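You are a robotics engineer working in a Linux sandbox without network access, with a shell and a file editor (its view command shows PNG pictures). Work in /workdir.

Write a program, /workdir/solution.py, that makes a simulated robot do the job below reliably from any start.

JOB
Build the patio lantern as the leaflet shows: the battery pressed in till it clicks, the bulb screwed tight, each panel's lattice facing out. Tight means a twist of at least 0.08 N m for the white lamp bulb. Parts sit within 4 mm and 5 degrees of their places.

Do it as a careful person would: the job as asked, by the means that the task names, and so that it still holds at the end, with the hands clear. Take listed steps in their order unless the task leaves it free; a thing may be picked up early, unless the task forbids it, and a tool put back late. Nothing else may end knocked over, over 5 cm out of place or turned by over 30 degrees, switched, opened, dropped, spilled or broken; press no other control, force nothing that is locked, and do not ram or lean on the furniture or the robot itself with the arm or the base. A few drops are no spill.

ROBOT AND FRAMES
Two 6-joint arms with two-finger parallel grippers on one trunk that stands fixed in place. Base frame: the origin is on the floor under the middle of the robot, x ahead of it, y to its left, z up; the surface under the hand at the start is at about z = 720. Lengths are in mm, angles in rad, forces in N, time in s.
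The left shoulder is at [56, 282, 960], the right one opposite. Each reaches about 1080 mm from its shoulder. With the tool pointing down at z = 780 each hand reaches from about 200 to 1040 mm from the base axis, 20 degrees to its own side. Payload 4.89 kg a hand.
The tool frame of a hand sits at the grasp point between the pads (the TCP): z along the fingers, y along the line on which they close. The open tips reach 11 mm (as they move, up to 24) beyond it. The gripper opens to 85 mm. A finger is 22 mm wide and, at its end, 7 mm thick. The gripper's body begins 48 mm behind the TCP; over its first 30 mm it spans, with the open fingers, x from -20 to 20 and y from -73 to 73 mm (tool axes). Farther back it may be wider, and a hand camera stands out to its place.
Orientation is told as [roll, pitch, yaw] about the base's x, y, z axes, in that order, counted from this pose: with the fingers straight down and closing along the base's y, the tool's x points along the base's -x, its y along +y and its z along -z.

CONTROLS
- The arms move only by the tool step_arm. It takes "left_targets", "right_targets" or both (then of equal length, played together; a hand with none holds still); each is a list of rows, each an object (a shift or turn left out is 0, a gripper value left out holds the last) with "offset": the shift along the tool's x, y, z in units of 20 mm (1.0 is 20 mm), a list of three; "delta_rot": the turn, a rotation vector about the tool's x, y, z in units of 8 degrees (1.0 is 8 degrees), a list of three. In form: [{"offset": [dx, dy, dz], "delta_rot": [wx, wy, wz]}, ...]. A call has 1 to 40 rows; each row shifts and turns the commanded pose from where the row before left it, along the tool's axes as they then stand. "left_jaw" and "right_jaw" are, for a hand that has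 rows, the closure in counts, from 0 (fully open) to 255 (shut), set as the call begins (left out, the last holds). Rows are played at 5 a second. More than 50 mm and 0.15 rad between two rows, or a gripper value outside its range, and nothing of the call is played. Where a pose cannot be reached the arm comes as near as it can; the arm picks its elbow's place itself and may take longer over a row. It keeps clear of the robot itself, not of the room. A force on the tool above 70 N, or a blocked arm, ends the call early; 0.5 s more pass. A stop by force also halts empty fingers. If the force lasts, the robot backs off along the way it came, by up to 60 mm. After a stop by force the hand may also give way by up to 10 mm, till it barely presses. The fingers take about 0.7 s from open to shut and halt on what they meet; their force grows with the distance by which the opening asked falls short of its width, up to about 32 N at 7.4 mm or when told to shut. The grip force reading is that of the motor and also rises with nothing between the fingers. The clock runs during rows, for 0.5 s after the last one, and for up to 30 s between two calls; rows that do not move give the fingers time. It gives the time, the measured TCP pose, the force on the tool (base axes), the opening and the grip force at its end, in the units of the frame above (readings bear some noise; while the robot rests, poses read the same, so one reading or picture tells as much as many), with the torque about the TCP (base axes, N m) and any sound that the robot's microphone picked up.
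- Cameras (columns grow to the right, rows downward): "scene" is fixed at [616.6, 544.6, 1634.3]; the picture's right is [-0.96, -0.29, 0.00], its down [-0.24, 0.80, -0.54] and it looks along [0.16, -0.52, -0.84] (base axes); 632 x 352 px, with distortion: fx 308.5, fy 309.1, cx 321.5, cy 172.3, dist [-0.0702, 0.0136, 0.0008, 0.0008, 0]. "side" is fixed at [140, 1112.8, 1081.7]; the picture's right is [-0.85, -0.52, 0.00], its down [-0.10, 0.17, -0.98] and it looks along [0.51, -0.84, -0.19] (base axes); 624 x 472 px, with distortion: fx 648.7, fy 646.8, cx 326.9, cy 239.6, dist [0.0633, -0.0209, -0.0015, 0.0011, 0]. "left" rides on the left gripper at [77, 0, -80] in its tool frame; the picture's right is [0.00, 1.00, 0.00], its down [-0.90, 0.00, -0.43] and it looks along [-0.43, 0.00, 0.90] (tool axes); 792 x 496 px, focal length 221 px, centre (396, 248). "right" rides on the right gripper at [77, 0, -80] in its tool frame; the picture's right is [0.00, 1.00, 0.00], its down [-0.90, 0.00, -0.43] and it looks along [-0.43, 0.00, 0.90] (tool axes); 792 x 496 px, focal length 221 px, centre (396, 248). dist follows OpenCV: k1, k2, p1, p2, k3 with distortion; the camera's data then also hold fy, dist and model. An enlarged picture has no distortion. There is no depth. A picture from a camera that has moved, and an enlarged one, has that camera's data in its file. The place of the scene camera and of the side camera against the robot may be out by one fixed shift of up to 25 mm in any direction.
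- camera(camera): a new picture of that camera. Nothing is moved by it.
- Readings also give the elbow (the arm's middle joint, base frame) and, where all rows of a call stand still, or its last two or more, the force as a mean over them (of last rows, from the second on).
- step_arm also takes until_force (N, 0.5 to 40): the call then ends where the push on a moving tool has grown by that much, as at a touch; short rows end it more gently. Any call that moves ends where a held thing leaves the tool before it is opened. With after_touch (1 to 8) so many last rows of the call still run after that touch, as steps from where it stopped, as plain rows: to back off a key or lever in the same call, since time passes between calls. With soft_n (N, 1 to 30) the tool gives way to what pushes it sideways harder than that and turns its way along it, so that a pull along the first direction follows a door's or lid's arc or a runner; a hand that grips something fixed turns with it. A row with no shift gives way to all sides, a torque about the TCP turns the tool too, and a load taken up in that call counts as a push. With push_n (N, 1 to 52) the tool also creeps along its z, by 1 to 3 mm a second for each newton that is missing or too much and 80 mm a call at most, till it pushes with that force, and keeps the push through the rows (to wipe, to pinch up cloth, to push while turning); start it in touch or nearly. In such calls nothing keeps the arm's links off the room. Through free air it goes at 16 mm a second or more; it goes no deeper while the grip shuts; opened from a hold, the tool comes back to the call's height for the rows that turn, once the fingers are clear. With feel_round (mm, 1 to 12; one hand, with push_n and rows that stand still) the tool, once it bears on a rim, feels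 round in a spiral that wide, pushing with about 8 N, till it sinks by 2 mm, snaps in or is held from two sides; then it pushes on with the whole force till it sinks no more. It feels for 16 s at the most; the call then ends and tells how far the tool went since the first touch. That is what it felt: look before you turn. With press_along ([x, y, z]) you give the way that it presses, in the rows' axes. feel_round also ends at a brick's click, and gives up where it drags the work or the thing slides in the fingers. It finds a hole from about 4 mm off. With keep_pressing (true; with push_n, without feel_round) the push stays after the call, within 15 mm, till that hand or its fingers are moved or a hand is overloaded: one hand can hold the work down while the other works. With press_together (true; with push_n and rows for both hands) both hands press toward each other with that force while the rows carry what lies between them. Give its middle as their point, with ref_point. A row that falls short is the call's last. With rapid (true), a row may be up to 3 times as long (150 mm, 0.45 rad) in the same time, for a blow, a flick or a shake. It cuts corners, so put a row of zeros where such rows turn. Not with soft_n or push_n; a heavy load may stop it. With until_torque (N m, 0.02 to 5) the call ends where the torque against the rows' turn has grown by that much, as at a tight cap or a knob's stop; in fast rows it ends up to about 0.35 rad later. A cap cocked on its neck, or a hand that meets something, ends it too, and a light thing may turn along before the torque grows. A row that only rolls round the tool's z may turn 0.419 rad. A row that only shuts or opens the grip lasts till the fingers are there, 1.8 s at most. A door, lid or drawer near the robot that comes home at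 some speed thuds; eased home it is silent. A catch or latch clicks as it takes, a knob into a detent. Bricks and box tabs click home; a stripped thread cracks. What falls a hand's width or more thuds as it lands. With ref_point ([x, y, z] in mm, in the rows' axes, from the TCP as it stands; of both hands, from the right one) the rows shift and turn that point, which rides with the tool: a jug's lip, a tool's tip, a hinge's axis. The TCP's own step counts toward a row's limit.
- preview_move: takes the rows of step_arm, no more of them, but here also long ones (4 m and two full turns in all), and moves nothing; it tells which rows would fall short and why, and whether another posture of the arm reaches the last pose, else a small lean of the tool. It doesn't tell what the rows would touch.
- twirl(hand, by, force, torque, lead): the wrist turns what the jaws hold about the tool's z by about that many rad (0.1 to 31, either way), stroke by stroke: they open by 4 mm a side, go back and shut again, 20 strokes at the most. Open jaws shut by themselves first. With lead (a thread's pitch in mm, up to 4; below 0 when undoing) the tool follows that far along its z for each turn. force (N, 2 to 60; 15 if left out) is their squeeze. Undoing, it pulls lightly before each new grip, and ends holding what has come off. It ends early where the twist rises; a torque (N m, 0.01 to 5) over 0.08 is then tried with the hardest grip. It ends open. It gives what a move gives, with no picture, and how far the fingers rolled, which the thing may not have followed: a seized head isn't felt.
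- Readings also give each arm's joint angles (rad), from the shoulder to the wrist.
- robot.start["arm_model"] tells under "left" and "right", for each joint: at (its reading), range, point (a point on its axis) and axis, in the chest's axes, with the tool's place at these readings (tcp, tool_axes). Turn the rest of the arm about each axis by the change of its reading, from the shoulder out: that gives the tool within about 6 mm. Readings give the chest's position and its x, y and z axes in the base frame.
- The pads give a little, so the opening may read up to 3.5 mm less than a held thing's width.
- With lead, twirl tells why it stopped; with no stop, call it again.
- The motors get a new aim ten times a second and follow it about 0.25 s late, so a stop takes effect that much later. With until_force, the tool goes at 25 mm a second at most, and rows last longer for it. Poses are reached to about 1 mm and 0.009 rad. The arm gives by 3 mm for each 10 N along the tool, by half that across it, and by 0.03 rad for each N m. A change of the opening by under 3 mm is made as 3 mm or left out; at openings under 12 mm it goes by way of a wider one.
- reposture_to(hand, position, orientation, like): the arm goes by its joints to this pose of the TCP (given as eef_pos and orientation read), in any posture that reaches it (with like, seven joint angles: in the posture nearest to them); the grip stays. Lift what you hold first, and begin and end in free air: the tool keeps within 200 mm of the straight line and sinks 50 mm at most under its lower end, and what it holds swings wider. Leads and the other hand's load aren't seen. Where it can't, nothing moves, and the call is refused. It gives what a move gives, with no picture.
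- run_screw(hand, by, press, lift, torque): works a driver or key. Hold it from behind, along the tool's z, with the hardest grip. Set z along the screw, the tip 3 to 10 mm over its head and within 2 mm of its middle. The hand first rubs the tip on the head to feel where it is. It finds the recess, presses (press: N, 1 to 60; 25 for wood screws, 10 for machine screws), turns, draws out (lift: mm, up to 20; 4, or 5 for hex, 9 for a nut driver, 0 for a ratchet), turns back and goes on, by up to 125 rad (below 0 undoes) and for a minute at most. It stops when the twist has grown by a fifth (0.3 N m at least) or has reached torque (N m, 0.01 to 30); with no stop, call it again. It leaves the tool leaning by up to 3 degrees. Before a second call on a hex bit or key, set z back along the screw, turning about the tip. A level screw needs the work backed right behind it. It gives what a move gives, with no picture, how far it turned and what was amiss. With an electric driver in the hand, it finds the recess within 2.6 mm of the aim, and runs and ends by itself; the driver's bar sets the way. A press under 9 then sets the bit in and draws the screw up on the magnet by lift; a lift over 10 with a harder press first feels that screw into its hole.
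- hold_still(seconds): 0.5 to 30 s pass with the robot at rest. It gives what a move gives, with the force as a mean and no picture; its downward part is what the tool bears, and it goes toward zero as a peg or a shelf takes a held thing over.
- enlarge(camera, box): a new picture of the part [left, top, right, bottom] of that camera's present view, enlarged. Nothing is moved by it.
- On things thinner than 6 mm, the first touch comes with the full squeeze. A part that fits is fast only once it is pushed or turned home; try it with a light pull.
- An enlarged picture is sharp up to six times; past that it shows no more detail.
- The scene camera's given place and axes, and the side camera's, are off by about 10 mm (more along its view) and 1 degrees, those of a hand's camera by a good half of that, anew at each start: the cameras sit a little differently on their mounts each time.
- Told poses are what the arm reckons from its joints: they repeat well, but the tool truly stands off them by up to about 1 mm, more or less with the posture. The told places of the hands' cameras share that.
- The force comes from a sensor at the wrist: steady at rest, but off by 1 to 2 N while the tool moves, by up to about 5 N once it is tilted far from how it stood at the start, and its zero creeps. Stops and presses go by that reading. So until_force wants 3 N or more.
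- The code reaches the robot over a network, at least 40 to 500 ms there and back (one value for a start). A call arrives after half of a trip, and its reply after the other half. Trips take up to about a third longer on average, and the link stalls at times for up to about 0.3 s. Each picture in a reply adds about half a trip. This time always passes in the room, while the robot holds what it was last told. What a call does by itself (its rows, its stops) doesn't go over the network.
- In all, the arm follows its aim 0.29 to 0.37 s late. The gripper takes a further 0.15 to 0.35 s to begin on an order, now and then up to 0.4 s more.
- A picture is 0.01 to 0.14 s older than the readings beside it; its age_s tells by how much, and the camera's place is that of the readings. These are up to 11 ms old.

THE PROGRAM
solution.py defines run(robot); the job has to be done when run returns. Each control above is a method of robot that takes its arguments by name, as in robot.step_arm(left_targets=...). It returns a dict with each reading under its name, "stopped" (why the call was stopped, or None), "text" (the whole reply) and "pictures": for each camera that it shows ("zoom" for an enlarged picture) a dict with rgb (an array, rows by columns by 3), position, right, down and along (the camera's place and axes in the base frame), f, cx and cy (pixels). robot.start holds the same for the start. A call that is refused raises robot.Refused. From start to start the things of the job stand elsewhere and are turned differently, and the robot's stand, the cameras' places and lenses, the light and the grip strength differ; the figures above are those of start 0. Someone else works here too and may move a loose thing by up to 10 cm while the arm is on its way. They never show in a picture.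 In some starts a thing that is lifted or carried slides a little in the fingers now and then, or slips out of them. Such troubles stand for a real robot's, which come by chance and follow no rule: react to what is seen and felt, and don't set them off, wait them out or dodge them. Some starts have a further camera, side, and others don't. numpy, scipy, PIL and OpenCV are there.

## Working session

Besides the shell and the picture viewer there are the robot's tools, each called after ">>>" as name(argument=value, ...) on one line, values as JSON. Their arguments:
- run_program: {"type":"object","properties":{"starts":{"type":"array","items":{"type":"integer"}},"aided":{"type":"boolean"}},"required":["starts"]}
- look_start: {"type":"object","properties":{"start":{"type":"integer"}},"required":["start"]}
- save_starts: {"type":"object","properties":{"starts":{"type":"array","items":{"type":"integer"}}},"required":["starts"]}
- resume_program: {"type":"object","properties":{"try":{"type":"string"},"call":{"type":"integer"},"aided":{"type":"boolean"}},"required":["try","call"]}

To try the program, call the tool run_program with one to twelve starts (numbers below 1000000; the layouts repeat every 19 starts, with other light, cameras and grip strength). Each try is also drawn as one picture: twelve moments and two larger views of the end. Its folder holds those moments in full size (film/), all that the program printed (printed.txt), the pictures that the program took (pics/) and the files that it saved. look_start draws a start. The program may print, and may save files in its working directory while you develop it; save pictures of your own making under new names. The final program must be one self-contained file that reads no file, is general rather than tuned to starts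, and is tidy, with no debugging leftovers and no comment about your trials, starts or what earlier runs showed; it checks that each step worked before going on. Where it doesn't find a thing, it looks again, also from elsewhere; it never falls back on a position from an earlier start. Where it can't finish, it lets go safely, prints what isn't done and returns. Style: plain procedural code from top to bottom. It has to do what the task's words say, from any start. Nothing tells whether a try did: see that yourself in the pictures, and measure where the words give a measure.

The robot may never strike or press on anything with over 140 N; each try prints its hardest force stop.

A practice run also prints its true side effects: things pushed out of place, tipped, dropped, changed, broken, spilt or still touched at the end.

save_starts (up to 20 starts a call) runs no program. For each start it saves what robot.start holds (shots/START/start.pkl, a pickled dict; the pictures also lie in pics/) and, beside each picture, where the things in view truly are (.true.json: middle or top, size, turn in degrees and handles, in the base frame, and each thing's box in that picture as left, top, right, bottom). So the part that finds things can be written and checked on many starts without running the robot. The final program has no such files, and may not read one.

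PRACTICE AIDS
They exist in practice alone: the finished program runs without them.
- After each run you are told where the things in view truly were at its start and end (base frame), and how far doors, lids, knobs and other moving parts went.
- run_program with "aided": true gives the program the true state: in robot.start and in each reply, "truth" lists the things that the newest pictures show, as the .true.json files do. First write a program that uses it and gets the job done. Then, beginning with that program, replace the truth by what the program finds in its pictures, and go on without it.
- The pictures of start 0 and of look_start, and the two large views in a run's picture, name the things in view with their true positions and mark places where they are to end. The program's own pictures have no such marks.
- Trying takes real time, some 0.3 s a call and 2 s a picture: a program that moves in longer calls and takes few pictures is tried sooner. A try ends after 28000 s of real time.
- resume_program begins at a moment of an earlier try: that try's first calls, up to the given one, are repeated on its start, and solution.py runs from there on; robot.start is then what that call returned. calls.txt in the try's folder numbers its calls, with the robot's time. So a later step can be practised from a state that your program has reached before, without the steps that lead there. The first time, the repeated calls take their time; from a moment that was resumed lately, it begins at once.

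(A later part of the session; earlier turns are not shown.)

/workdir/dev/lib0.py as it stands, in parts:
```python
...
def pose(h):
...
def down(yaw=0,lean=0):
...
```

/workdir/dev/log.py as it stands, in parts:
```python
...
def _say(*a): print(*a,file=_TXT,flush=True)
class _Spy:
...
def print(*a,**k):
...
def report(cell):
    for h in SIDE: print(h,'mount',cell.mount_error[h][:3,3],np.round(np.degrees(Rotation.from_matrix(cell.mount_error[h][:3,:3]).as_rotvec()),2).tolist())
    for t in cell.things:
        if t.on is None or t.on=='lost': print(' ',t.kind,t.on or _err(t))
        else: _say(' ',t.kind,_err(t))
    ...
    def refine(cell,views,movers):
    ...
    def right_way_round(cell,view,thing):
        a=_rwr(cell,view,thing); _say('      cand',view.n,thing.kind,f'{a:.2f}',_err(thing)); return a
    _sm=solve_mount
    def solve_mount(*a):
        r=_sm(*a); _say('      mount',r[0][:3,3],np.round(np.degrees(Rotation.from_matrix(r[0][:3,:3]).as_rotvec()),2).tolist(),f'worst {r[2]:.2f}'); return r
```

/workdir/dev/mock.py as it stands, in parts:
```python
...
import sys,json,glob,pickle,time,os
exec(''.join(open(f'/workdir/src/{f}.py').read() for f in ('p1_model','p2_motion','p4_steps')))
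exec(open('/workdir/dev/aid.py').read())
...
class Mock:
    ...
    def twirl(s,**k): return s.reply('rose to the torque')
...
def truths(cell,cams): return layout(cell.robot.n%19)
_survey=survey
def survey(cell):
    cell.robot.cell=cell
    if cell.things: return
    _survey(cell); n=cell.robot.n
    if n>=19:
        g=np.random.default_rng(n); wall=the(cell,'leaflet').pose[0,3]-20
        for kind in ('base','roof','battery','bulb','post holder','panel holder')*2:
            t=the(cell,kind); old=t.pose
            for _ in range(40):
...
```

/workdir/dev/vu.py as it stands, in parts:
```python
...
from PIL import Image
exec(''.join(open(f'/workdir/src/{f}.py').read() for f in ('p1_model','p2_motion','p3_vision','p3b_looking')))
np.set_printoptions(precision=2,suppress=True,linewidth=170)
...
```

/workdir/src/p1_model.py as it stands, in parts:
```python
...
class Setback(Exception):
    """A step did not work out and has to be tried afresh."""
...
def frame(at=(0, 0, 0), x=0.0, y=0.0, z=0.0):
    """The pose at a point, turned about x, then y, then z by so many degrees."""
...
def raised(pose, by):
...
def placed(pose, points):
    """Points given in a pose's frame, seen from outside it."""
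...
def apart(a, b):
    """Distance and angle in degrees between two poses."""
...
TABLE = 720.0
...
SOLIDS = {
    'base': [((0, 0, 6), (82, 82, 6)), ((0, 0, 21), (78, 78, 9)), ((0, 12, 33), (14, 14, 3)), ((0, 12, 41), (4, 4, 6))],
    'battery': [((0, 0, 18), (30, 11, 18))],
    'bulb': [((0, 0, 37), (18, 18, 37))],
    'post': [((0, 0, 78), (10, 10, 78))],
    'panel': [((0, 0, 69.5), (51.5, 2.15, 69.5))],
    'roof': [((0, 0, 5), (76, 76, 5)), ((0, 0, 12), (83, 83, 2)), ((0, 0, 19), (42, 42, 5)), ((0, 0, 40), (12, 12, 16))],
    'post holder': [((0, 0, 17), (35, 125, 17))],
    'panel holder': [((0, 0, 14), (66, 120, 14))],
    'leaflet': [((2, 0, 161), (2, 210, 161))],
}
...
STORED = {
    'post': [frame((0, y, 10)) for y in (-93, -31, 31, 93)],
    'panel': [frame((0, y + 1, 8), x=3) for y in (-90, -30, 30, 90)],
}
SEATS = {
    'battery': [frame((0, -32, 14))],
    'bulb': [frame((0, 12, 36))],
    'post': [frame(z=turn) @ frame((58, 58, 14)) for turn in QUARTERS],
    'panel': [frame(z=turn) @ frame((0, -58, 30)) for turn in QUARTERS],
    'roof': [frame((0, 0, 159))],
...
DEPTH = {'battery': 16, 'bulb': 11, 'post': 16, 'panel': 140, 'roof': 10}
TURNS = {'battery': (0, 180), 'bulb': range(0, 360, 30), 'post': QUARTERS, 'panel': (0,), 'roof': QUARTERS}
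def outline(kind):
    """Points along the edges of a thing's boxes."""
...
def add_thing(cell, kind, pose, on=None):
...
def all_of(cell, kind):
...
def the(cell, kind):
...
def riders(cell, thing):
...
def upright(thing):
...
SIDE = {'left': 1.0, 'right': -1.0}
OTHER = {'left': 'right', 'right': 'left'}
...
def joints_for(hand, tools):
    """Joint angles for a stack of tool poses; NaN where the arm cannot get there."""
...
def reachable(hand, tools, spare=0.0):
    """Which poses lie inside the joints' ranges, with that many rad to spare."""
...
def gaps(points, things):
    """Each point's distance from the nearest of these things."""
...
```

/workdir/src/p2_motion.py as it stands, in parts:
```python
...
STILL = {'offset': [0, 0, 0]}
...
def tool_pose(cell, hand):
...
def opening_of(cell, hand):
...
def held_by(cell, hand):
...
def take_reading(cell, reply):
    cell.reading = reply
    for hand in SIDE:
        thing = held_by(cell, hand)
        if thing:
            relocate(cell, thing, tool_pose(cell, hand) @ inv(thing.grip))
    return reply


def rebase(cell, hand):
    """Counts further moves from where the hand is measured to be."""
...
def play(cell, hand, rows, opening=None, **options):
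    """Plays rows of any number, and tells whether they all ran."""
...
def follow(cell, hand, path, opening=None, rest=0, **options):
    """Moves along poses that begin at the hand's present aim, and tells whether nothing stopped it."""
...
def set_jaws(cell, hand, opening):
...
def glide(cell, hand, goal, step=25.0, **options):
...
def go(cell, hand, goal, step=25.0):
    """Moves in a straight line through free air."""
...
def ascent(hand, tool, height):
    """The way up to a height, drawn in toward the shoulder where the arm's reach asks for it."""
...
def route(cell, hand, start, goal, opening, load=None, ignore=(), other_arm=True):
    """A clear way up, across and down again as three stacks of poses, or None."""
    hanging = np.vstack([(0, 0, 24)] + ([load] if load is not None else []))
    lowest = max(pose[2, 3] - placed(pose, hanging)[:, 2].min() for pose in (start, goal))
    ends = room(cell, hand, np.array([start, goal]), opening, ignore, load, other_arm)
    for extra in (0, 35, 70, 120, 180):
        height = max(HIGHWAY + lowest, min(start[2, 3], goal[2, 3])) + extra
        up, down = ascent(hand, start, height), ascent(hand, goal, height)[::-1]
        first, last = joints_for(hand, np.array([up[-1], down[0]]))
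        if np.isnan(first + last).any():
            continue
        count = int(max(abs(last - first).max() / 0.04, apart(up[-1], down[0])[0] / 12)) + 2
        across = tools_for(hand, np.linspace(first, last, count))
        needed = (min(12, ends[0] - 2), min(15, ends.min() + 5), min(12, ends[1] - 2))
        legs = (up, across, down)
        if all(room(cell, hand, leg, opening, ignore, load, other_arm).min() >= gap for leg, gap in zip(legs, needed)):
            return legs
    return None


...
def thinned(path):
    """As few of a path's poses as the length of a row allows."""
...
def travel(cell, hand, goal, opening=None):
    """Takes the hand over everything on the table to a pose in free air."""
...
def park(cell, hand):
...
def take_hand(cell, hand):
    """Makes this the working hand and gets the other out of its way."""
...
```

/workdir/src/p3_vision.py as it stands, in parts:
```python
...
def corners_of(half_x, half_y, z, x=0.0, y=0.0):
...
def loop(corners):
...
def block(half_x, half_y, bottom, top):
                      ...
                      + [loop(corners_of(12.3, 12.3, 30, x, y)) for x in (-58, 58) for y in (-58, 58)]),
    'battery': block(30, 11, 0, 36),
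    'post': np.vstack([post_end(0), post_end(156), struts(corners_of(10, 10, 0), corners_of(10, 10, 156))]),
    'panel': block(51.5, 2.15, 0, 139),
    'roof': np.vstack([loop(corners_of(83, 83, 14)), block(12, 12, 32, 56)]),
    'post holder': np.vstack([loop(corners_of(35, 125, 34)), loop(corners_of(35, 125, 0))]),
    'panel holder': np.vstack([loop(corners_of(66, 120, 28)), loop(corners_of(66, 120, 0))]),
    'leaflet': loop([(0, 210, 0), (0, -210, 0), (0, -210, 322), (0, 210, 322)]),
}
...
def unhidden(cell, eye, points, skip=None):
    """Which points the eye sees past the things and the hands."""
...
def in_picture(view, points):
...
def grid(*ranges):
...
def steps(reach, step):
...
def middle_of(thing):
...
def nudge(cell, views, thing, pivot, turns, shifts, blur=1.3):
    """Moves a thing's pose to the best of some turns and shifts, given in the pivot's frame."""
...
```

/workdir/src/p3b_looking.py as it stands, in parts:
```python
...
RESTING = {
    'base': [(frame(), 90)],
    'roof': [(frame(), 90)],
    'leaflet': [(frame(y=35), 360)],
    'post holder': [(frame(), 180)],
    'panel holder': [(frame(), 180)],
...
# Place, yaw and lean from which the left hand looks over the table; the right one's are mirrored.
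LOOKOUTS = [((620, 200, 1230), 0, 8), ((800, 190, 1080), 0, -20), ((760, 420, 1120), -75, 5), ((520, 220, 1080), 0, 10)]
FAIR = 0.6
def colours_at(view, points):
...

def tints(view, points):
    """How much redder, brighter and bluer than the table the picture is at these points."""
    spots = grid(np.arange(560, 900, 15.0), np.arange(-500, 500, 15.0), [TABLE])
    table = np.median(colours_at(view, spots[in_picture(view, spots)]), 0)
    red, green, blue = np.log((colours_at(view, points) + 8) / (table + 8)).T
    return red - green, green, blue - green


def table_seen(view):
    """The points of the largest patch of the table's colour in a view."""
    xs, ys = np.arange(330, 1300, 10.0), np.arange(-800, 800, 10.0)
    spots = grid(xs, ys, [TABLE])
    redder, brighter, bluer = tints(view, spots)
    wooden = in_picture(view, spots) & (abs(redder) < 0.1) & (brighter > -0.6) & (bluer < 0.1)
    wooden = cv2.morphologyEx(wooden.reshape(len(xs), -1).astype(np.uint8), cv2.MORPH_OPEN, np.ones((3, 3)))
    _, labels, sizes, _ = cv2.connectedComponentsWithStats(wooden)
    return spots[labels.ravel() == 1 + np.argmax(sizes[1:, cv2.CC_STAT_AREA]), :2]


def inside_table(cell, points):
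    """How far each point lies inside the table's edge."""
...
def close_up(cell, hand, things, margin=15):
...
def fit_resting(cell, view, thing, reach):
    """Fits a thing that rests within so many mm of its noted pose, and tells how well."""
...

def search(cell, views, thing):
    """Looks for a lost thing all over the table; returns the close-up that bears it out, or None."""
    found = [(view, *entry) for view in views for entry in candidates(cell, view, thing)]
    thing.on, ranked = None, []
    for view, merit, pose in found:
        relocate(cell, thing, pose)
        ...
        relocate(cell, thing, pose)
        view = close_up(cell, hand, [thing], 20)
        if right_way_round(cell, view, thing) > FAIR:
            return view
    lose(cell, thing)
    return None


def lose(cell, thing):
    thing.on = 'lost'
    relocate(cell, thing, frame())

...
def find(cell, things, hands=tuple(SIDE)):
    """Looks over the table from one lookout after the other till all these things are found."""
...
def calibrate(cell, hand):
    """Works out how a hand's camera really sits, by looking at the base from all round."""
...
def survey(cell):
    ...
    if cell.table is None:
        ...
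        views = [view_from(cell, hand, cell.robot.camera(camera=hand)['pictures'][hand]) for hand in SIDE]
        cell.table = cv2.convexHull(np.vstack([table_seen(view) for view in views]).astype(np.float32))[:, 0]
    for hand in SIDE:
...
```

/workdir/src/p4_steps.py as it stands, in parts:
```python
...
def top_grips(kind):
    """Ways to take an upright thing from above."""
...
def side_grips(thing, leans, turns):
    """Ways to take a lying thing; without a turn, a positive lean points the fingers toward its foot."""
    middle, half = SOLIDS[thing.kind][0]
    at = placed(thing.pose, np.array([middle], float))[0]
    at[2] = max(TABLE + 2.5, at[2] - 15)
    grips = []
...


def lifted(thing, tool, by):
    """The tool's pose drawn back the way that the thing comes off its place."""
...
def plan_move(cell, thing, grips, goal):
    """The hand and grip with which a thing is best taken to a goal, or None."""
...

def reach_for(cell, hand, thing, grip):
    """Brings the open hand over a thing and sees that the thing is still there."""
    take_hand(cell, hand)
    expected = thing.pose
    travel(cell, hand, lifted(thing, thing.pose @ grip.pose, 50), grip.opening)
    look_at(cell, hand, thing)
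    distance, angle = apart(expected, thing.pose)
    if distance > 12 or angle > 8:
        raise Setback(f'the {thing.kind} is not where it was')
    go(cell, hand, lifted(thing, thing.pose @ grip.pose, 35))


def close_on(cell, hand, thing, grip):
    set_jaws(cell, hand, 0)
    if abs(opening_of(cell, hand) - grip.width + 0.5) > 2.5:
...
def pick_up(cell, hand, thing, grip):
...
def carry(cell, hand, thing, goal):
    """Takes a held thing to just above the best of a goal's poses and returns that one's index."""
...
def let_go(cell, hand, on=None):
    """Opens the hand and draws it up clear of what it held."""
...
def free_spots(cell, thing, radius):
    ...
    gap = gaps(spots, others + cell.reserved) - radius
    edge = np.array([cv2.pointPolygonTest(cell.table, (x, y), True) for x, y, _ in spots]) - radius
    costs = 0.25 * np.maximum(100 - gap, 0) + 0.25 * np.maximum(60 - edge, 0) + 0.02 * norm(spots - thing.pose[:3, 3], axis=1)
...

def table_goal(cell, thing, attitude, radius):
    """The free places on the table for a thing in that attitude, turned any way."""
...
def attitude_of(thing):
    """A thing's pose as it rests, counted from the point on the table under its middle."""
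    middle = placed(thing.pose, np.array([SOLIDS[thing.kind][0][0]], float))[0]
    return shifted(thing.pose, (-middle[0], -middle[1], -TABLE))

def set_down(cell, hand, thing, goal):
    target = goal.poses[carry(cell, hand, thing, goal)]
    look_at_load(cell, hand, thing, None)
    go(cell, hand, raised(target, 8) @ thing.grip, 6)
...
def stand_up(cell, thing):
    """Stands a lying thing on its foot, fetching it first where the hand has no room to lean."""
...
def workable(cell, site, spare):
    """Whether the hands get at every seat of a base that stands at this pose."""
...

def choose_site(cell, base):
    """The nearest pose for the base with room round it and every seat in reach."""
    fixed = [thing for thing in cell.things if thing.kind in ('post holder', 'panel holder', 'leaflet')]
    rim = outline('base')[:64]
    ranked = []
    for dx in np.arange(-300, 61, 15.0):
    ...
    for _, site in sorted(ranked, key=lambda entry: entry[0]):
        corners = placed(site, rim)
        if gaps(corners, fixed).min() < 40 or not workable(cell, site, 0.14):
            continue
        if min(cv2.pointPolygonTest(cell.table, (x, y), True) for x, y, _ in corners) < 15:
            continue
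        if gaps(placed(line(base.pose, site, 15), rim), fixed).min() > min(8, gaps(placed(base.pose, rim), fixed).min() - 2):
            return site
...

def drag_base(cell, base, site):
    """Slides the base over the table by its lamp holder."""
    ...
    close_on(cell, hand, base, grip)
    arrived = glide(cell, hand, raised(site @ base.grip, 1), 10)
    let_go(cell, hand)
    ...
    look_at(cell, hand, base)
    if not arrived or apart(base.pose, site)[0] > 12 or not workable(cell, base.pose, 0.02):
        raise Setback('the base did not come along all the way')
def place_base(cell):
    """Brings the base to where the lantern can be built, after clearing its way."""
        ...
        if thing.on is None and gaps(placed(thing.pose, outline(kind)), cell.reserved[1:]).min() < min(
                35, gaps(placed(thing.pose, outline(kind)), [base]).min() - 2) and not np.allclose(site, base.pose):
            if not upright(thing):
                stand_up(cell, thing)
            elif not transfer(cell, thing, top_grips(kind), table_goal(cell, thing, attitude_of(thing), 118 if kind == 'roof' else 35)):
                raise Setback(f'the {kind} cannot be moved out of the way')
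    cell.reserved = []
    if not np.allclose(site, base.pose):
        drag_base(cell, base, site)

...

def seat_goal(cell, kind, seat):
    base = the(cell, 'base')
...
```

View /workdir/tmp/m.png

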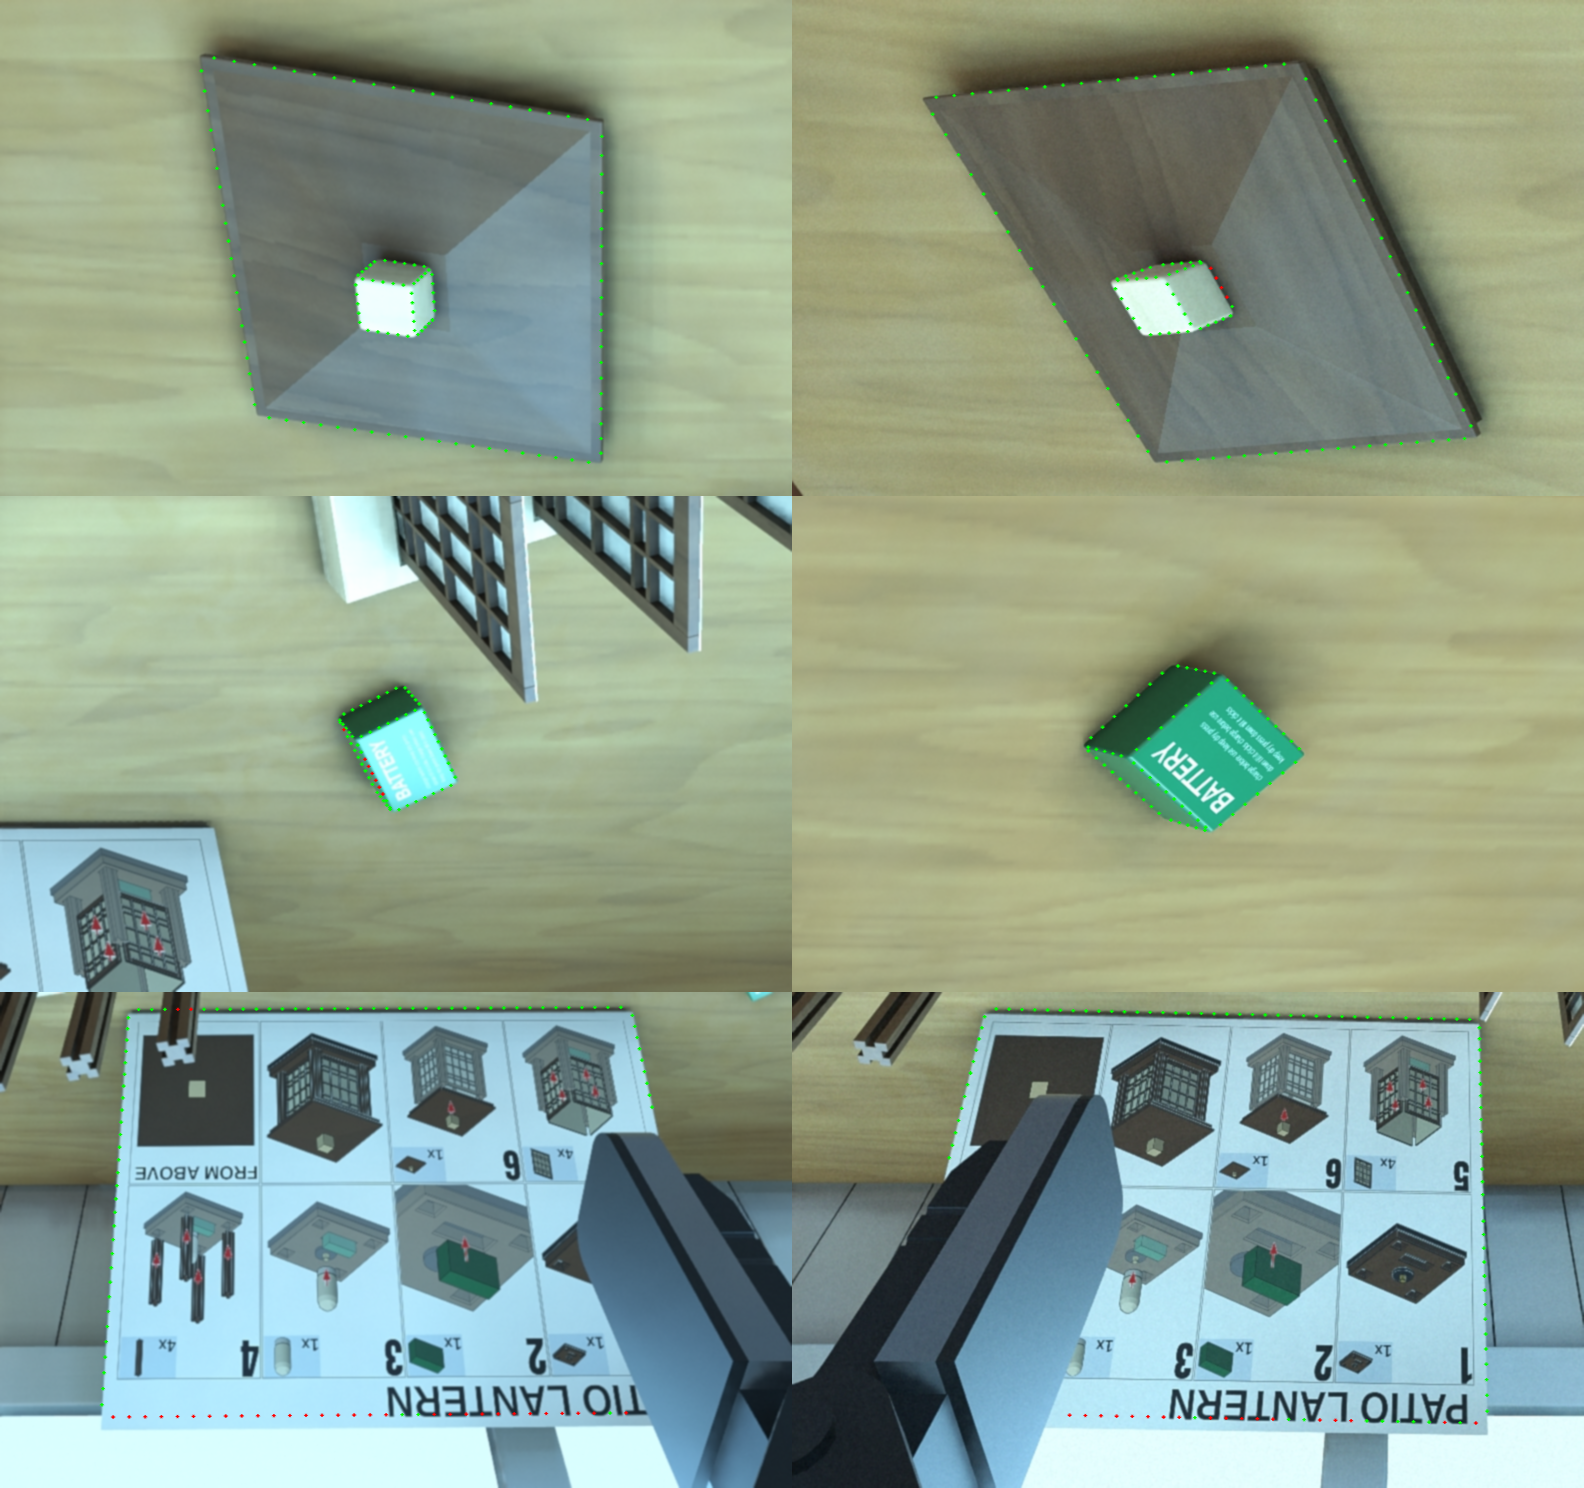

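```bash
cd /workdir && python3 - <<'E'
def sub(p,*pairs):
    s=open(p).read()
    for a,b in zip(pairs[::2],pairs[1::2]):
        assert a in s,(p,a)
        s=s.replace(a,b)
    open(p,'w').write(s)
open('/workdir/dev/sub.py','w').write('''def sub(p,*pairs):
    p='/workdir/src/'+p+'.py' if '/' not in p else p
    s=open(p).read()
    for a,b in zip(pairs[::2],pairs[1::2]):
        assert s.count(a)>=1,(p,a)
        s=s.replace(a,b)
    open(p,'w').write(s)
def cut(p,start,end,new):
    p='/workdir/src/'+p+'.py'; s=open(p).read(); i=s.index(start); j=s.index(end,i) if end else len(s)
    open(p,'w').write(s[:i]+new+s[j:])
''')
E
python3 - <<'E'
exec(open('/workdir/dev/sub.py').read())
sub('p1_model',"[((2, 0, 161), (2, 210, 161))]","[((2, 0, 153), (2, 210, 153))]",
 "'roof': [((0, 0, 5), (76, 76, 5)), ((0, 0, 12), (83, 83, 2)), ((0, 0, 19), (42, 42, 5)), ((0, 0, 40), (12, 12, 16))],",
 "'roof': [((0, 0, 6), (76, 76, 6)), ((0, 0, 14.5), (82.7, 82.7, 2.5)), ((0, 0, 21), (42, 42, 4)), ((0, 0, 40), (11.7, 11.7, 16))],",
 "'battery': [((0, 0, 18), (30, 11, 18))],","'battery': [((0, 0, 18), (29.7, 10.6, 17.7))],")
sub('p3_vision',"(0, -210, 322), (0, 210, 322)","(0, -210, 306), (0, 210, 306)",
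 "np.vstack([loop(corners_of(83, 83, 14)), block(12, 12, 32, 56)])","np.vstack([loop(corners_of(82.7, 82.7, 17)), block(11.7, 11.7, 31.5, 55.8)])",
 "block(30, 11, 0, 36)","block(29.7, 10.6, 0.3, 35.7)")
sub('p2_motion',"""    for extra in (0, 35, 70, 120, 180):
""","""    for extra in (0, 35, 70, 120, 180) if reachable(hand, goal[None], -0.03)[0] else ():
""")
sub('p3b_looking',"frame(y=35)","frame(y=30)","((800, 190, 1080), 0, -20), ((760, 420, 1120), -75, 5)","((850, 200, 1060), 0, 10), ((730, 420, 1120), -75, 5)",
'''    spots = grid(np.arange(560, 900, 15.0), np.arange(-500, 500, 15.0), [TABLE])
    table = np.median(colours_at(view, spots[in_picture(view, spots)]), 0)
    red, green, blue = np.log((colours_at(view, points) + 8) / (table + 8)).T
''','''    red, green, blue = np.log((colours_at(view, points) + 8) / (cell.wood[view.hand] + 8)).T
''',"def tints(view, points)","def tints(cell, view, points)","tints(view, spots)","tints(cell, view, spots)",
'''def table_seen(view):
    """The points of the largest patch of the table's colour in a view."""
''','''def table_seen(cell, view):
    """Notes the table's colour in a wide view and returns the points of its largest patch."""
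    spots = grid(np.arange(560, 900, 15.0), np.arange(-500, 500, 15.0), [TABLE])
    cell.wood[view.hand] = np.median(colours_at(view, spots[in_picture(view, spots)]), 0)
''',"table_seen(view) for","table_seen(cell, view) for",
'''    for hand in SIDE:
        if hand not in cell.calibrated:
            calibrate(cell, hand)
    find(cell, [thing for thing in cell.things if thing.on == 'lost'])
''','''    for hand in SIDE:
        if hand not in cell.calibrated:
            calibrate(cell, hand)
    lost = [thing for thing in cell.things if thing.on == 'lost']
    if lost:
        find(cell, lost)
''',
'''def search(cell, views, thing):
    """Looks for a lost thing all over the table; returns the close-up that bears it out, or None."""
''','''def face_shown(cell, view, thing, across, heights):
    """Which broad side of a thing is turned to a view, and a grid of points on it; None if seen too flat."""
    eye = placed(inv(thing.pose), view.pose[None, :3, 3])[0] - SOLIDS[thing.kind][0][0]
    if abs(eye[1]) < 0.25 * norm(eye):
        return 0, None
    side = np.sign(eye[1])
    return side, placed(thing.pose, grid(across, [side * SOLIDS[thing.kind][0][1][1]], heights))


def lattice_vote(cell, view, panel):
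    """1 if a view shows the lattice on the side where it is noted, -1 if on the other, else 0."""
    side, points = face_shown(cell, view, panel, steps(40, 2), np.arange(30, 130, 2.0))
    if side:
        points = points[in_picture(view, points) & unhidden(cell, view.pose[:3, 3], points)]
        if len(points) > 250:
            return -side if np.percentile(tints(cell, view, points)[1], 25) < -0.45 else side
    return 0


def read_label(cell, view, battery):
    """Notes the battery's top on the side of its large lettering."""
    heights = np.r_[np.arange(5, 12), np.arange(25, 32)]
    side, points = face_shown(cell, view, battery, steps(24, 0.5), heights)
    if side:
        rows = colours_at(view, points)[:, 0].reshape(-1, len(heights))
        lower, upper = cv2.GaussianBlur(rows, (1, 0), 0, sigmaY=1.5).std(0).reshape(2, -1).mean(1)
        if lower > 1.2 * upper:
            battery.pose = battery.pose @ frame((0, 0, 36), y=180)


def search(cell, views, thing):
    """Looks for a lost thing all over the table, and takes a close-up to bear it out."""
''',
'''        if right_way_round(cell, view, thing) > FAIR:
            return view
    lose(cell, thing)
    return None
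''','''        if right_way_round(cell, view, thing) > FAIR:
            if thing.kind == 'battery':
                read_label(cell, view, thing)
            for panel in all_of(cell, 'panel'):
                if thing in (panel, panel.on) and sum(lattice_vote(cell, seen, panel) for seen in views + [view]) < 0:
                    panel.pose = panel.pose @ frame(z=180)
            return
    lose(cell, thing)
''')
open('/workdir/src/p3b_looking.py','a').write('''

def look_at(cell, hand, thing):
    """Fits a resting thing anew from where the hand is; what is not there any more counts as lost."""
    missing = thing.on or thing
    view = close_up(cell, hand, [missing], 20)
    if fit_resting(cell, view, missing, 12) > FAIR:
        if thing is missing or refine(cell, [view], [(thing, thing.pose, (1, 1, 0.3, 1, 1, 3))])[0] > FAIR:
            return
        missing = thing
    lose(cell, missing)
    raise Setback(f'the {missing.kind} is not where it was')


def look_with_both(cell, hand, thing, host, pivot, doubt, rises):
    """Fits a part, and the thing that it goes into, to both hands' pictures; tells how well for each."""
    things = [thing] + ([host] if host else [])
    views = [close_up(cell, either, things) for either in (hand, OTHER[hand])]
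    if host:
        nudge(cell, views[:1], host, frame(host.pose[:3, 3]), [frame()], grid(steps(3, 1), steps(3, 1), [0]))
    nudge(cell, views, thing, frame(pivot[:3, 3]), [frame()], grid(steps(3, 1), steps(3, 1), rises), 1.0)
    return refine(cell, views, [(thing, pivot, doubt)] + ([(host, host.pose, (1.5, 1.5, 0.5, 0.05, 0.05, 0.7))] if host else []))


def look_at_load(cell, hand, thing, host=None):
    """Measures how a part sits in the fingers, and where that is against the thing it goes into."""
    tool, before = tool_pose(cell, hand), thing.pose
    merits = look_with_both(cell, hand, thing, host, tool, (2, 0.8, 2, 0.6, 2.5, 1), np.arange(-14, 8))
    if merits[0] < 0.45:
        thing.pose = before
        raise Setback(f'the {thing.kind} is not seen well in the fingers')
    thing.grip = inv(thing.pose) @ tool
    if host and merits[1] < 0.45:
        lose(cell, host)
        raise Setback(f'the {host.kind} is not where it was')
''')
cut('p4_steps','def reach_for','def close_on','''def reach_for(cell, hand, thing, grip):
    """Brings the open hand over a thing, looking till the thing is seen to lie right under it."""
    take_hand(cell, hand)
    travel(cell, hand, lifted(thing, thing.pose @ grip.pose, 50), grip.opening)
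    for _ in range(3):
        expected = thing.pose
        look_at(cell, hand, thing)
        go(cell, hand, lifted(thing, thing.pose @ grip.pose, 35))
        if apart(expected, thing.pose)[0] < 2:
            return
    raise Setback(f'the {thing.kind} does not keep still')


''')
sub('p4_steps',"look_at_load(cell, hand, thing, None)","look_at_load(cell, hand, thing)",
 "np.array([cv2.pointPolygonTest(cell.table, (x, y), True) for x, y, _ in spots]) - radius","inside_table(cell, spots) - radius",
 "min(cv2.pointPolygonTest(cell.table, (x, y), True) for x, y, _ in corners) < 15","inside_table(cell, corners).min() < 15",
 "    middle, half = SOLIDS[thing.kind][0]\n    at = placed(thing.pose, np.array([middle], float))[0]\n","    at, half = middle_of(thing), SOLIDS[thing.kind][0][1]\n",
 "    middle = placed(thing.pose, np.array([SOLIDS[thing.kind][0][0]], float))[0]\n","    middle = middle_of(thing)\n")
cut('p4_steps','def seat_goal',None,'''def seat_goal(cell, kind, host, seat):
    poses = np.array([host.pose @ seat @ frame(z=turn) for turn in TURNS[kind]])
    return SimpleNamespace(poses=poses, costs=np.zeros(len(poses)), hover=DEPTH[kind] + 22, on=host)


def line_up(cell, hand, thing, host, seat):
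    """Holds a part square and close over its seat, going by the pictures."""
    for _ in range(5):
        look_at_load(cell, hand, thing, host)
        wanted = raised(host.pose @ seat, DEPTH[thing.kind] + 7)
        distance, angle = apart(thing.pose, wanted)
        if not glide(cell, hand, wanted @ inv(thing.pose) @ cell.aim[hand], 5, rest=1, until_force=5):
            go(cell, hand, raised(tool_pose(cell, hand), 15), 5)
        elif distance < 1.5 and angle < 0.8:
            return
    raise Setback(f'the {thing.kind} could not be lined up')


def standing_proud(thing, host, seat):
    """How far a part still has to go down."""
    return thing.pose[2, 3] - (host.pose @ seat)[2, 3]


def lower_in(cell, hand, thing, host, seat):
    """Lowers a part into its seat, feeling round if it lands on the rim, and tells whether it went in."""
    entry, short = DEPTH[thing.kind], {'battery': 8, 'bulb': 6}.get(thing.kind, 1.5)
    glide(cell, hand, raised(cell.aim[hand], -min(18, entry + 7)), 2, until_force=4)
    if standing_proud(thing, host, seat) > entry - 3 and thing.kind != 'panel':
        play(cell, hand, [STILL] * 2, push_n=8, feel_round=4)
    if short < standing_proud(thing, host, seat) < entry - 3:
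        glide(cell, hand, raised(cell.aim[hand], -3 - standing_proud(thing, host, seat)), 5, until_force=8)
    if standing_proud(thing, host, seat) > short:
        look_at_load(cell, hand, thing, host)
    proud = standing_proud(thing, host, seat)
    if proud < short + 1 or (thing.kind == 'panel' and proud < entry / 2):
        return True
    go(cell, hand, raised(tool_pose(cell, hand), entry + 10 - proud), 5)
    return False


def insert(cell, hand, thing, host, seat):
    """Takes a held part to a seat and lowers it in; returns the seat turned as the part went in."""
    goal = seat_goal(cell, thing.kind, host, seat)
    if thing.kind == 'bulb':
        goal.costs = 30 * abs(joints_for(hand, goal.poses @ thing.grip)[:, 5] - 1.2 * SIDE[hand])
    seat = inv(host.pose) @ goal.poses[carry(cell, hand, thing, goal)]
    for _ in range(3):
        line_up(cell, hand, thing, host, seat)
        if lower_in(cell, hand, thing, host, seat):
            return seat
    raise Setback(f'the {thing.kind} does not go in')


def press_battery(cell, hand):
    for force in (22, 32, 42):
        play(cell, hand, [STILL] * 4, push_n=force)
        if 'heard' in cell.reading['text']:
            return
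    raise Setback('the battery did not click')


def screw_bulb(cell, hand):
    play(cell, hand, [{'delta_rot': [0, 0, 1.5]}] * 10, push_n=6, until_torque=0.15)
    held_by(cell, hand).on = None
    for _ in range(3):
        reply = take_reading(cell, cell.robot.twirl(hand=hand, by=25, lead=1.75, torque=0.15))
        rebase(cell, hand)
        if 'rose to the torque' in reply['text']:
            return
    raise Setback('the bulb did not come tight')


def confirm(cell, hand, thing, seat):
    """Sees that a part which was let go sits in its seat."""
    base = the(cell, 'base')
    thing.pose = base.pose @ seat
    merit = look_with_both(cell, hand, thing, base, thing.pose, (1, 1, 2, 1, 1, 1.5), np.arange(-2, 16))[0]
    distance, angle = apart(thing.pose, base.pose @ seat)
    if merit < 0.45 or distance > 2.5 or angle > 3:
        if merit < 0.45:
            lose(cell, thing)
        raise Setback(f'the {thing.kind} does not sit right')
    thing.on, thing.pose = base, base.pose @ seat


def free_seats(cell, kind, host, seats):
    taken = [thing.pose for thing in riders(cell, host) if thing.kind == kind]
    return [seat for seat in seats if all(apart(host.pose @ seat, pose)[0] > 20 for pose in taken)]


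def install(cell, kind):
    """Takes the next part of a kind from wherever it is and fits it, the far seats first."""
    base = the(cell, 'base')
    seat = max(free_seats(cell, kind, base, SEATS[kind]), key=lambda seat: (base.pose @ seat)[0, 3])
    thing = min((thing for thing in all_of(cell, kind) if thing.on is not base),
                key=lambda thing: (thing.on != cell.hand, thing.on is not None, abs(thing.pose[1, 3])))
    if thing.on != cell.hand or not upright(thing):
        put_away(cell)
        if not upright(thing):
            stand_up(cell, thing)
        plan = plan_move(cell, thing, top_grips(kind), seat_goal(cell, kind, base, seat))
        if plan is None:
            raise Setback(f'no hand can take the {kind} to its seat')
        pick_up(cell, plan[0], thing, plan[1])
    hand = cell.hand
    seat = insert(cell, hand, thing, base, seat)
    if kind == 'battery':
        press_battery(cell, hand)
    elif kind == 'bulb':
        screw_bulb(cell, hand)
    let_go(cell, hand)
    confirm(cell, hand, thing, seat)


# ---------------------------------------------------------------- the job

def put_away(cell):
    """Empties the working hand: a post or panel goes back into its holder, anything else onto the table."""
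    hand, thing = cell.hand, held_by(cell, cell.hand)
    if thing and thing.kind in STORED and upright(thing):
        holder = the(cell, thing.kind + ' holder')
        insert(cell, hand, thing, holder, free_seats(cell, thing.kind, holder, STORED[thing.kind])[0])
        let_go(cell, hand, holder)
    elif thing:
        attitude = frame() if upright(thing) else RESTING[thing.kind][0][0]
        set_down(cell, hand, thing, table_goal(cell, thing, attitude, footprint(thing)))


def get_clear(cell):
    """Draws the working hand up out of whatever it was at."""
    hand = cell.hand
    rebase(cell, hand)
    if not held_by(cell, hand) and opening_of(cell, hand) < 60:
        set_jaws(cell, hand, opening_of(cell, hand) + 20)
    follow(cell, hand, thinned(ascent(hand, cell.aim[hand], cell.aim[hand][2, 3] + 30)), rest=1)


def undone(cell):
    """The parts that are not yet fitted, in the leaflet's order."""
    return [thing.kind for kind in SEATS for thing in all_of(cell, kind) if thing.on is not the(cell, 'base')]


def set_up(robot):
    cell = SimpleNamespace(robot=robot, reading=robot.start, things=[], reserved=[], hand='left', aim={}, table=None,
                           wood={}, calibrated=set(), mount_error={hand: np.eye(4) for hand in SIDE})
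    for hand in SIDE:
        rebase(cell, hand)
    for kind in ('base', 'leaflet', 'panel holder', 'post holder', 'roof', 'battery', 'bulb'):
        add_thing(cell, kind, frame(), 'lost')
    for kind, slots in STORED.items():
        for slot in slots:
            add_thing(cell, kind, slot, the(cell, kind + ' holder'))
    return cell


def run(robot):
    cell = set_up(robot)
    setbacks = 0
    while undone(cell) and setbacks < 6:
        try:
            if setbacks:
                get_clear(cell)
            survey(cell)
            if 'bulb' in undone(cell) and not well_placed(cell, the(cell, 'base').pose, 0.06, 28):
                put_away(cell)
                place_base(cell)
            install(cell, undone(cell)[0])
            setbacks = 0
        except Setback as trouble:
            print(f'Setback: {trouble}.')
            setbacks += 1
    for step in (get_clear, put_away, lambda cell: park(cell, 'left'), lambda cell: park(cell, 'right')):
        try:
            step(cell)
        except Setback as trouble:
            print(f'Setback: {trouble}.')
    print(f'Not fitted: {", ".join(undone(cell))}.' if undone(cell) else 'The lantern is built.')
''')
sub('p4_steps','''def choose_site(cell, base):
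    """The nearest pose for the base with room round it and every seat in reach."""
    fixed = [thing for thing in cell.things if thing.kind in ('post holder', 'panel holder', 'leaflet')]
    rim = outline('base')[:64]
''','''def fixtures(cell):
    return [thing for thing in cell.things if thing.kind in ('post holder', 'panel holder', 'leaflet')]


def well_placed(cell, site, spare, gap):
    """Whether a base at this pose stands on the table, with that much room round it and every seat in reach."""
    rim = placed(site, outline('base'))
    return gaps(rim, fixtures(cell)).min() > gap and workable(cell, site, spare) and inside_table(cell, rim).min() > gap - 28


def choose_site(cell, base):
    """The nearest good pose to which the base can be slid."""
    fixed, rim = fixtures(cell), outline('base')[:64]
''','''        corners = placed(site, rim)
        if gaps(corners, fixed).min() < 40 or not workable(cell, site, 0.14):
            continue
        if inside_table(cell, corners).min() < 15:
            continue
''','''        if not well_placed(cell, site, 0.14, 42):
            continue
''',"    if not arrived or apart(base.pose, site)[0] > 12 or not workable(cell, base.pose, 0.02):","    if not well_placed(cell, base.pose, 0.06, 28):",
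"    arrived = glide(cell, hand, raised(site @ base.grip, 1), 10)","    glide(cell, hand, raised(site @ base.grip, 1), 10)",
" and not np.allclose(site, base.pose):",":","""    if not np.allclose(site, base.pose):
        drag_base(cell, base, site)""","    drag_base(cell, base, site)",
"table_goal(cell, thing, attitude_of(thing), 118 if kind == 'roof' else 35)","table_goal(cell, thing, attitude_of(thing), footprint(thing))",
"def table_goal(","""def footprint(thing):
    return {'roof': 118, 'post': 80, 'panel': 88}.get(thing.kind, 38)


def table_goal(""")
E
cat > build.sh <<'E'
#!/bin/sh
# dev build (with logging) or final build: ./build.sh [final]
cd /workdir
cat src/p1_model.py src/p2_motion.py src/p3_vision.py src/p3b_looking.py src/p4_steps.py > solution.py
[ "$1" = final ] || cat dev/log.py >> solution.py
python3 -c "import ast;ast.parse(open('solution.py').read())"
E
chmod +x build.sh; python3 - <<'E'
exec(open('/workdir/dev/sub.py').read())
sub('/workdir/dev/log.py',"""    _sm=solve_mount
""","""    _survey=survey
    def survey(cell):
        lost=any(t.on=='lost' for t in cell.things); _survey(cell)
        if lost: report(cell)
    _lv=lattice_vote
    def lattice_vote(cell,view,panel):
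        r=_lv(cell,view,panel); _say('      vote',view.n,panel.number,r); return r
    _sm=solve_mount
""","for h in SIDE: print(h,'mount'","for h in SIDE: _say(h,'mount'","if t.on is None or t.on=='lost': print(","if t.on is None or t.on=='lost': _say(")
E
./build.sh; grep -n "thing in (panel" src/*.py
```

```text
src/p3b_looking.py:159:                if thing in (panel, panel.on) and sum(lattice_vote(cell, seen, panel) for seen in views + [view]) < 0:
```

```bash
cd /workdir && python3 - <<'E'
exec(open('/workdir/dev/sub.py').read())
sub('p3b_looking','''            for panel in all_of(cell, 'panel'):
                if thing in (panel, panel.on) and sum(''','''            for panel in [thing] + riders(cell, thing):
                if panel.kind == 'panel' and sum(''')
E
./build.sh
```

```text
(no output)
```

>>> run_program(starts=[0,7], aided=true)

```text
start 0: the program crashed; ended at 796 s after 398 calls; force stops 0; side effects: none; picture: runs/014_start0/film.png
truly, at the start (base frame, mm): lantern base middle [859.0, 39.0, 743.0], turned -154.0 degrees; grooved post middle [924.0, -146.0, 808.0], turned -98.0 degrees; grooved post middle [915.0, -208.0, 808.0], turned -98.0 degrees; grooved post middle [906.0, -269.0, 808.0], turned -98.0 degrees; grooved post middle [897.0, -330.0, 808.0], turned -98.0 degrees; lattice panel middle [929.0, 429.0, 797.0], turned -21.0 degrees; lattice panel middle [908.0, 373.0, 797.0], turned -21.0 degrees; lattice panel middle [886.0, 316.0, 797.0], turned -21.0 degrees; lattice panel middle [865.0, 260.0, 797.0], turned -21.0 degrees; lantern roof middle [689.0, -293.0, 748.0], turned 5.0 degrees; green battery pack middle [652.0, 397.0, 731.0], turned 61.0 degrees; white lamp bulb middle [627.0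, 47.0, 738.0], turned -59.0 degrees; post holder middle [910.0, -238.0, 737.0], turned -8.0 degrees; panel holder middle [898.0, 348.0, 734.0], turned -21.0 degrees
truly, at the end (base frame, mm): lantern base middle [806.0, 69.0, 743.0], turned -159.0 degrees; grooved post middle [881.0, 35.0, 812.0], turned -159.0 degrees; grooved post middle [839.0, 144.0, 812.0], turned -159.0 degrees; grooved post middle [773.0, -6.0, 812.0], turned -160.0 degrees; grooved post middle [731.0, 102.0, 812.0], turned -67.0 degrees; lattice panel middle [899.0, 354.0, 750.0], turned -20.0 degrees; lattice panel middle [785.0, 123.0, 819.0], turned -159.0 degrees; lattice panel middle [828.0, 14.0, 819.0], turned 21.0 degrees; lattice panel middle [860.0, 90.0, 819.0], turned 111.0 degrees; lantern roof middle [689.0, -293.0, 748.0], turned 5.0 degrees; green battery pack middle [795.0, 98.0, 752.0], turned 21.0 degrees; white lamp bulb middle [811.0, 57.0, 793.0], turned -3.0 degrees
Setback: the base did not come along all the way.
Setback: the battery slipped out of the fingers.
Setback: the fingers missed the battery.
Setback: the battery is not where it was.
Setback: the panel slipped out of the fingers.
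Traceback (most recent call last):
  File "solution.py", line 1538, in run
    try: _run(_Spy(robot))
         ~~~~^^^^^^^^^^^^^
  File "solution.py", line 1478, in run
    install(cell, undone(cell)[0])
    ~~~~~~~^^^^^^^^^^^^^^^^^^^^^^^
  File "solution.py", line 1411, in install
    stand_up(cell, thing)
    ~~~~~~~~^^^^^^^^^^^^^
  File "solution.py", line 1204, in stand_up
    tools = goal.poses @ grips[0].pose
                         ~~~~~^^^
IndexError: list index out of range

start 7: the program ran to its end; ended at 945 s after 598 calls; force stops 0; side effects: lantern panel1 is still touched; picture: runs/014_start7/film.png
truly, at the start (base frame, mm): lantern base middle [799.0, 32.0, 743.0], turned 75.0 degrees; grooved post middle [793.0, -128.0, 808.0], turned -89.0 degrees; grooved post middle [795.0, -190.0, 808.0], turned -89.0 degrees; grooved post middle [796.0, -252.0, 808.0], turned -89.0 degrees; grooved post middle [798.0, -314.0, 808.0], turned -89.0 degrees; lattice panel middle [727.0, 389.0, 797.0], turned 15.0 degrees; lattice panel middle [743.0, 331.0, 797.0], turned 15.0 degrees; lattice panel middle [758.0, 273.0, 797.0], turned 15.0 degrees; lattice panel middle [774.0, 215.0, 797.0], turned 15.0 degrees; lantern roof middle [636.0, -300.0, 748.0], turned -103.0 degrees; green battery pack middle [579.0, 300.0, 731.0], turned -33.0 degrees; white lamp bulb middle [582.0, 420.0, 738.0], turned 61.0 degrees; post holder middle [796.0, -221.0, 737.0], turned 1.0 degrees; panel holder middle [749.0, 306.0, 734.0], turned 15.0 degrees
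truly, at the end (base frame, mm): lantern base middle [773.0, 42.0, 743.0], turned 93.0 degrees; grooved post middle [835.0, -12.0, 812.0], turned -174.0 degrees; grooved post middle [828.0, 104.0, 812.0], turned 3.0 degrees; grooved post middle [719.0, -19.0, 812.0], turned -177.0 degrees; grooved post middle [712.0, 97.0, 812.0], turned -87.0 degrees; lattice panel middle [727.0, 388.0, 797.0], turned 15.0 degrees; lattice panel middle [479.0, 532.0, 1023.0], turned 135.0 degrees; lattice panel middle [777.0, -16.0, 819.0], turned 3.0 degrees; lattice panel middle [831.0, 45.0, 819.0], turned 93.0 degrees; lantern roof middle [636.0, -300.0, 748.0], turned -103.0 degrees; green battery pack middle [805.0, 44.0, 752.0], turned 93.0 degrees; white lamp bulb middle [761.0, 41.0, 793.0], turned 65.0 degrees
Setback: the base is not where it was.
Setback: the base did not come along all the way.
Setback: the panel does not sit right.
Setback: the panel does not sit right.
Setback: the panel could not be lined up.
Setback: the panel does not go in.
Setback: the panel does not go in.
Setback: the panel could not be lined up.
Setback: the panel could not be lined up.
Setback: the panel could not be lined up.
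Not fitted: panel, panel, roof.
```

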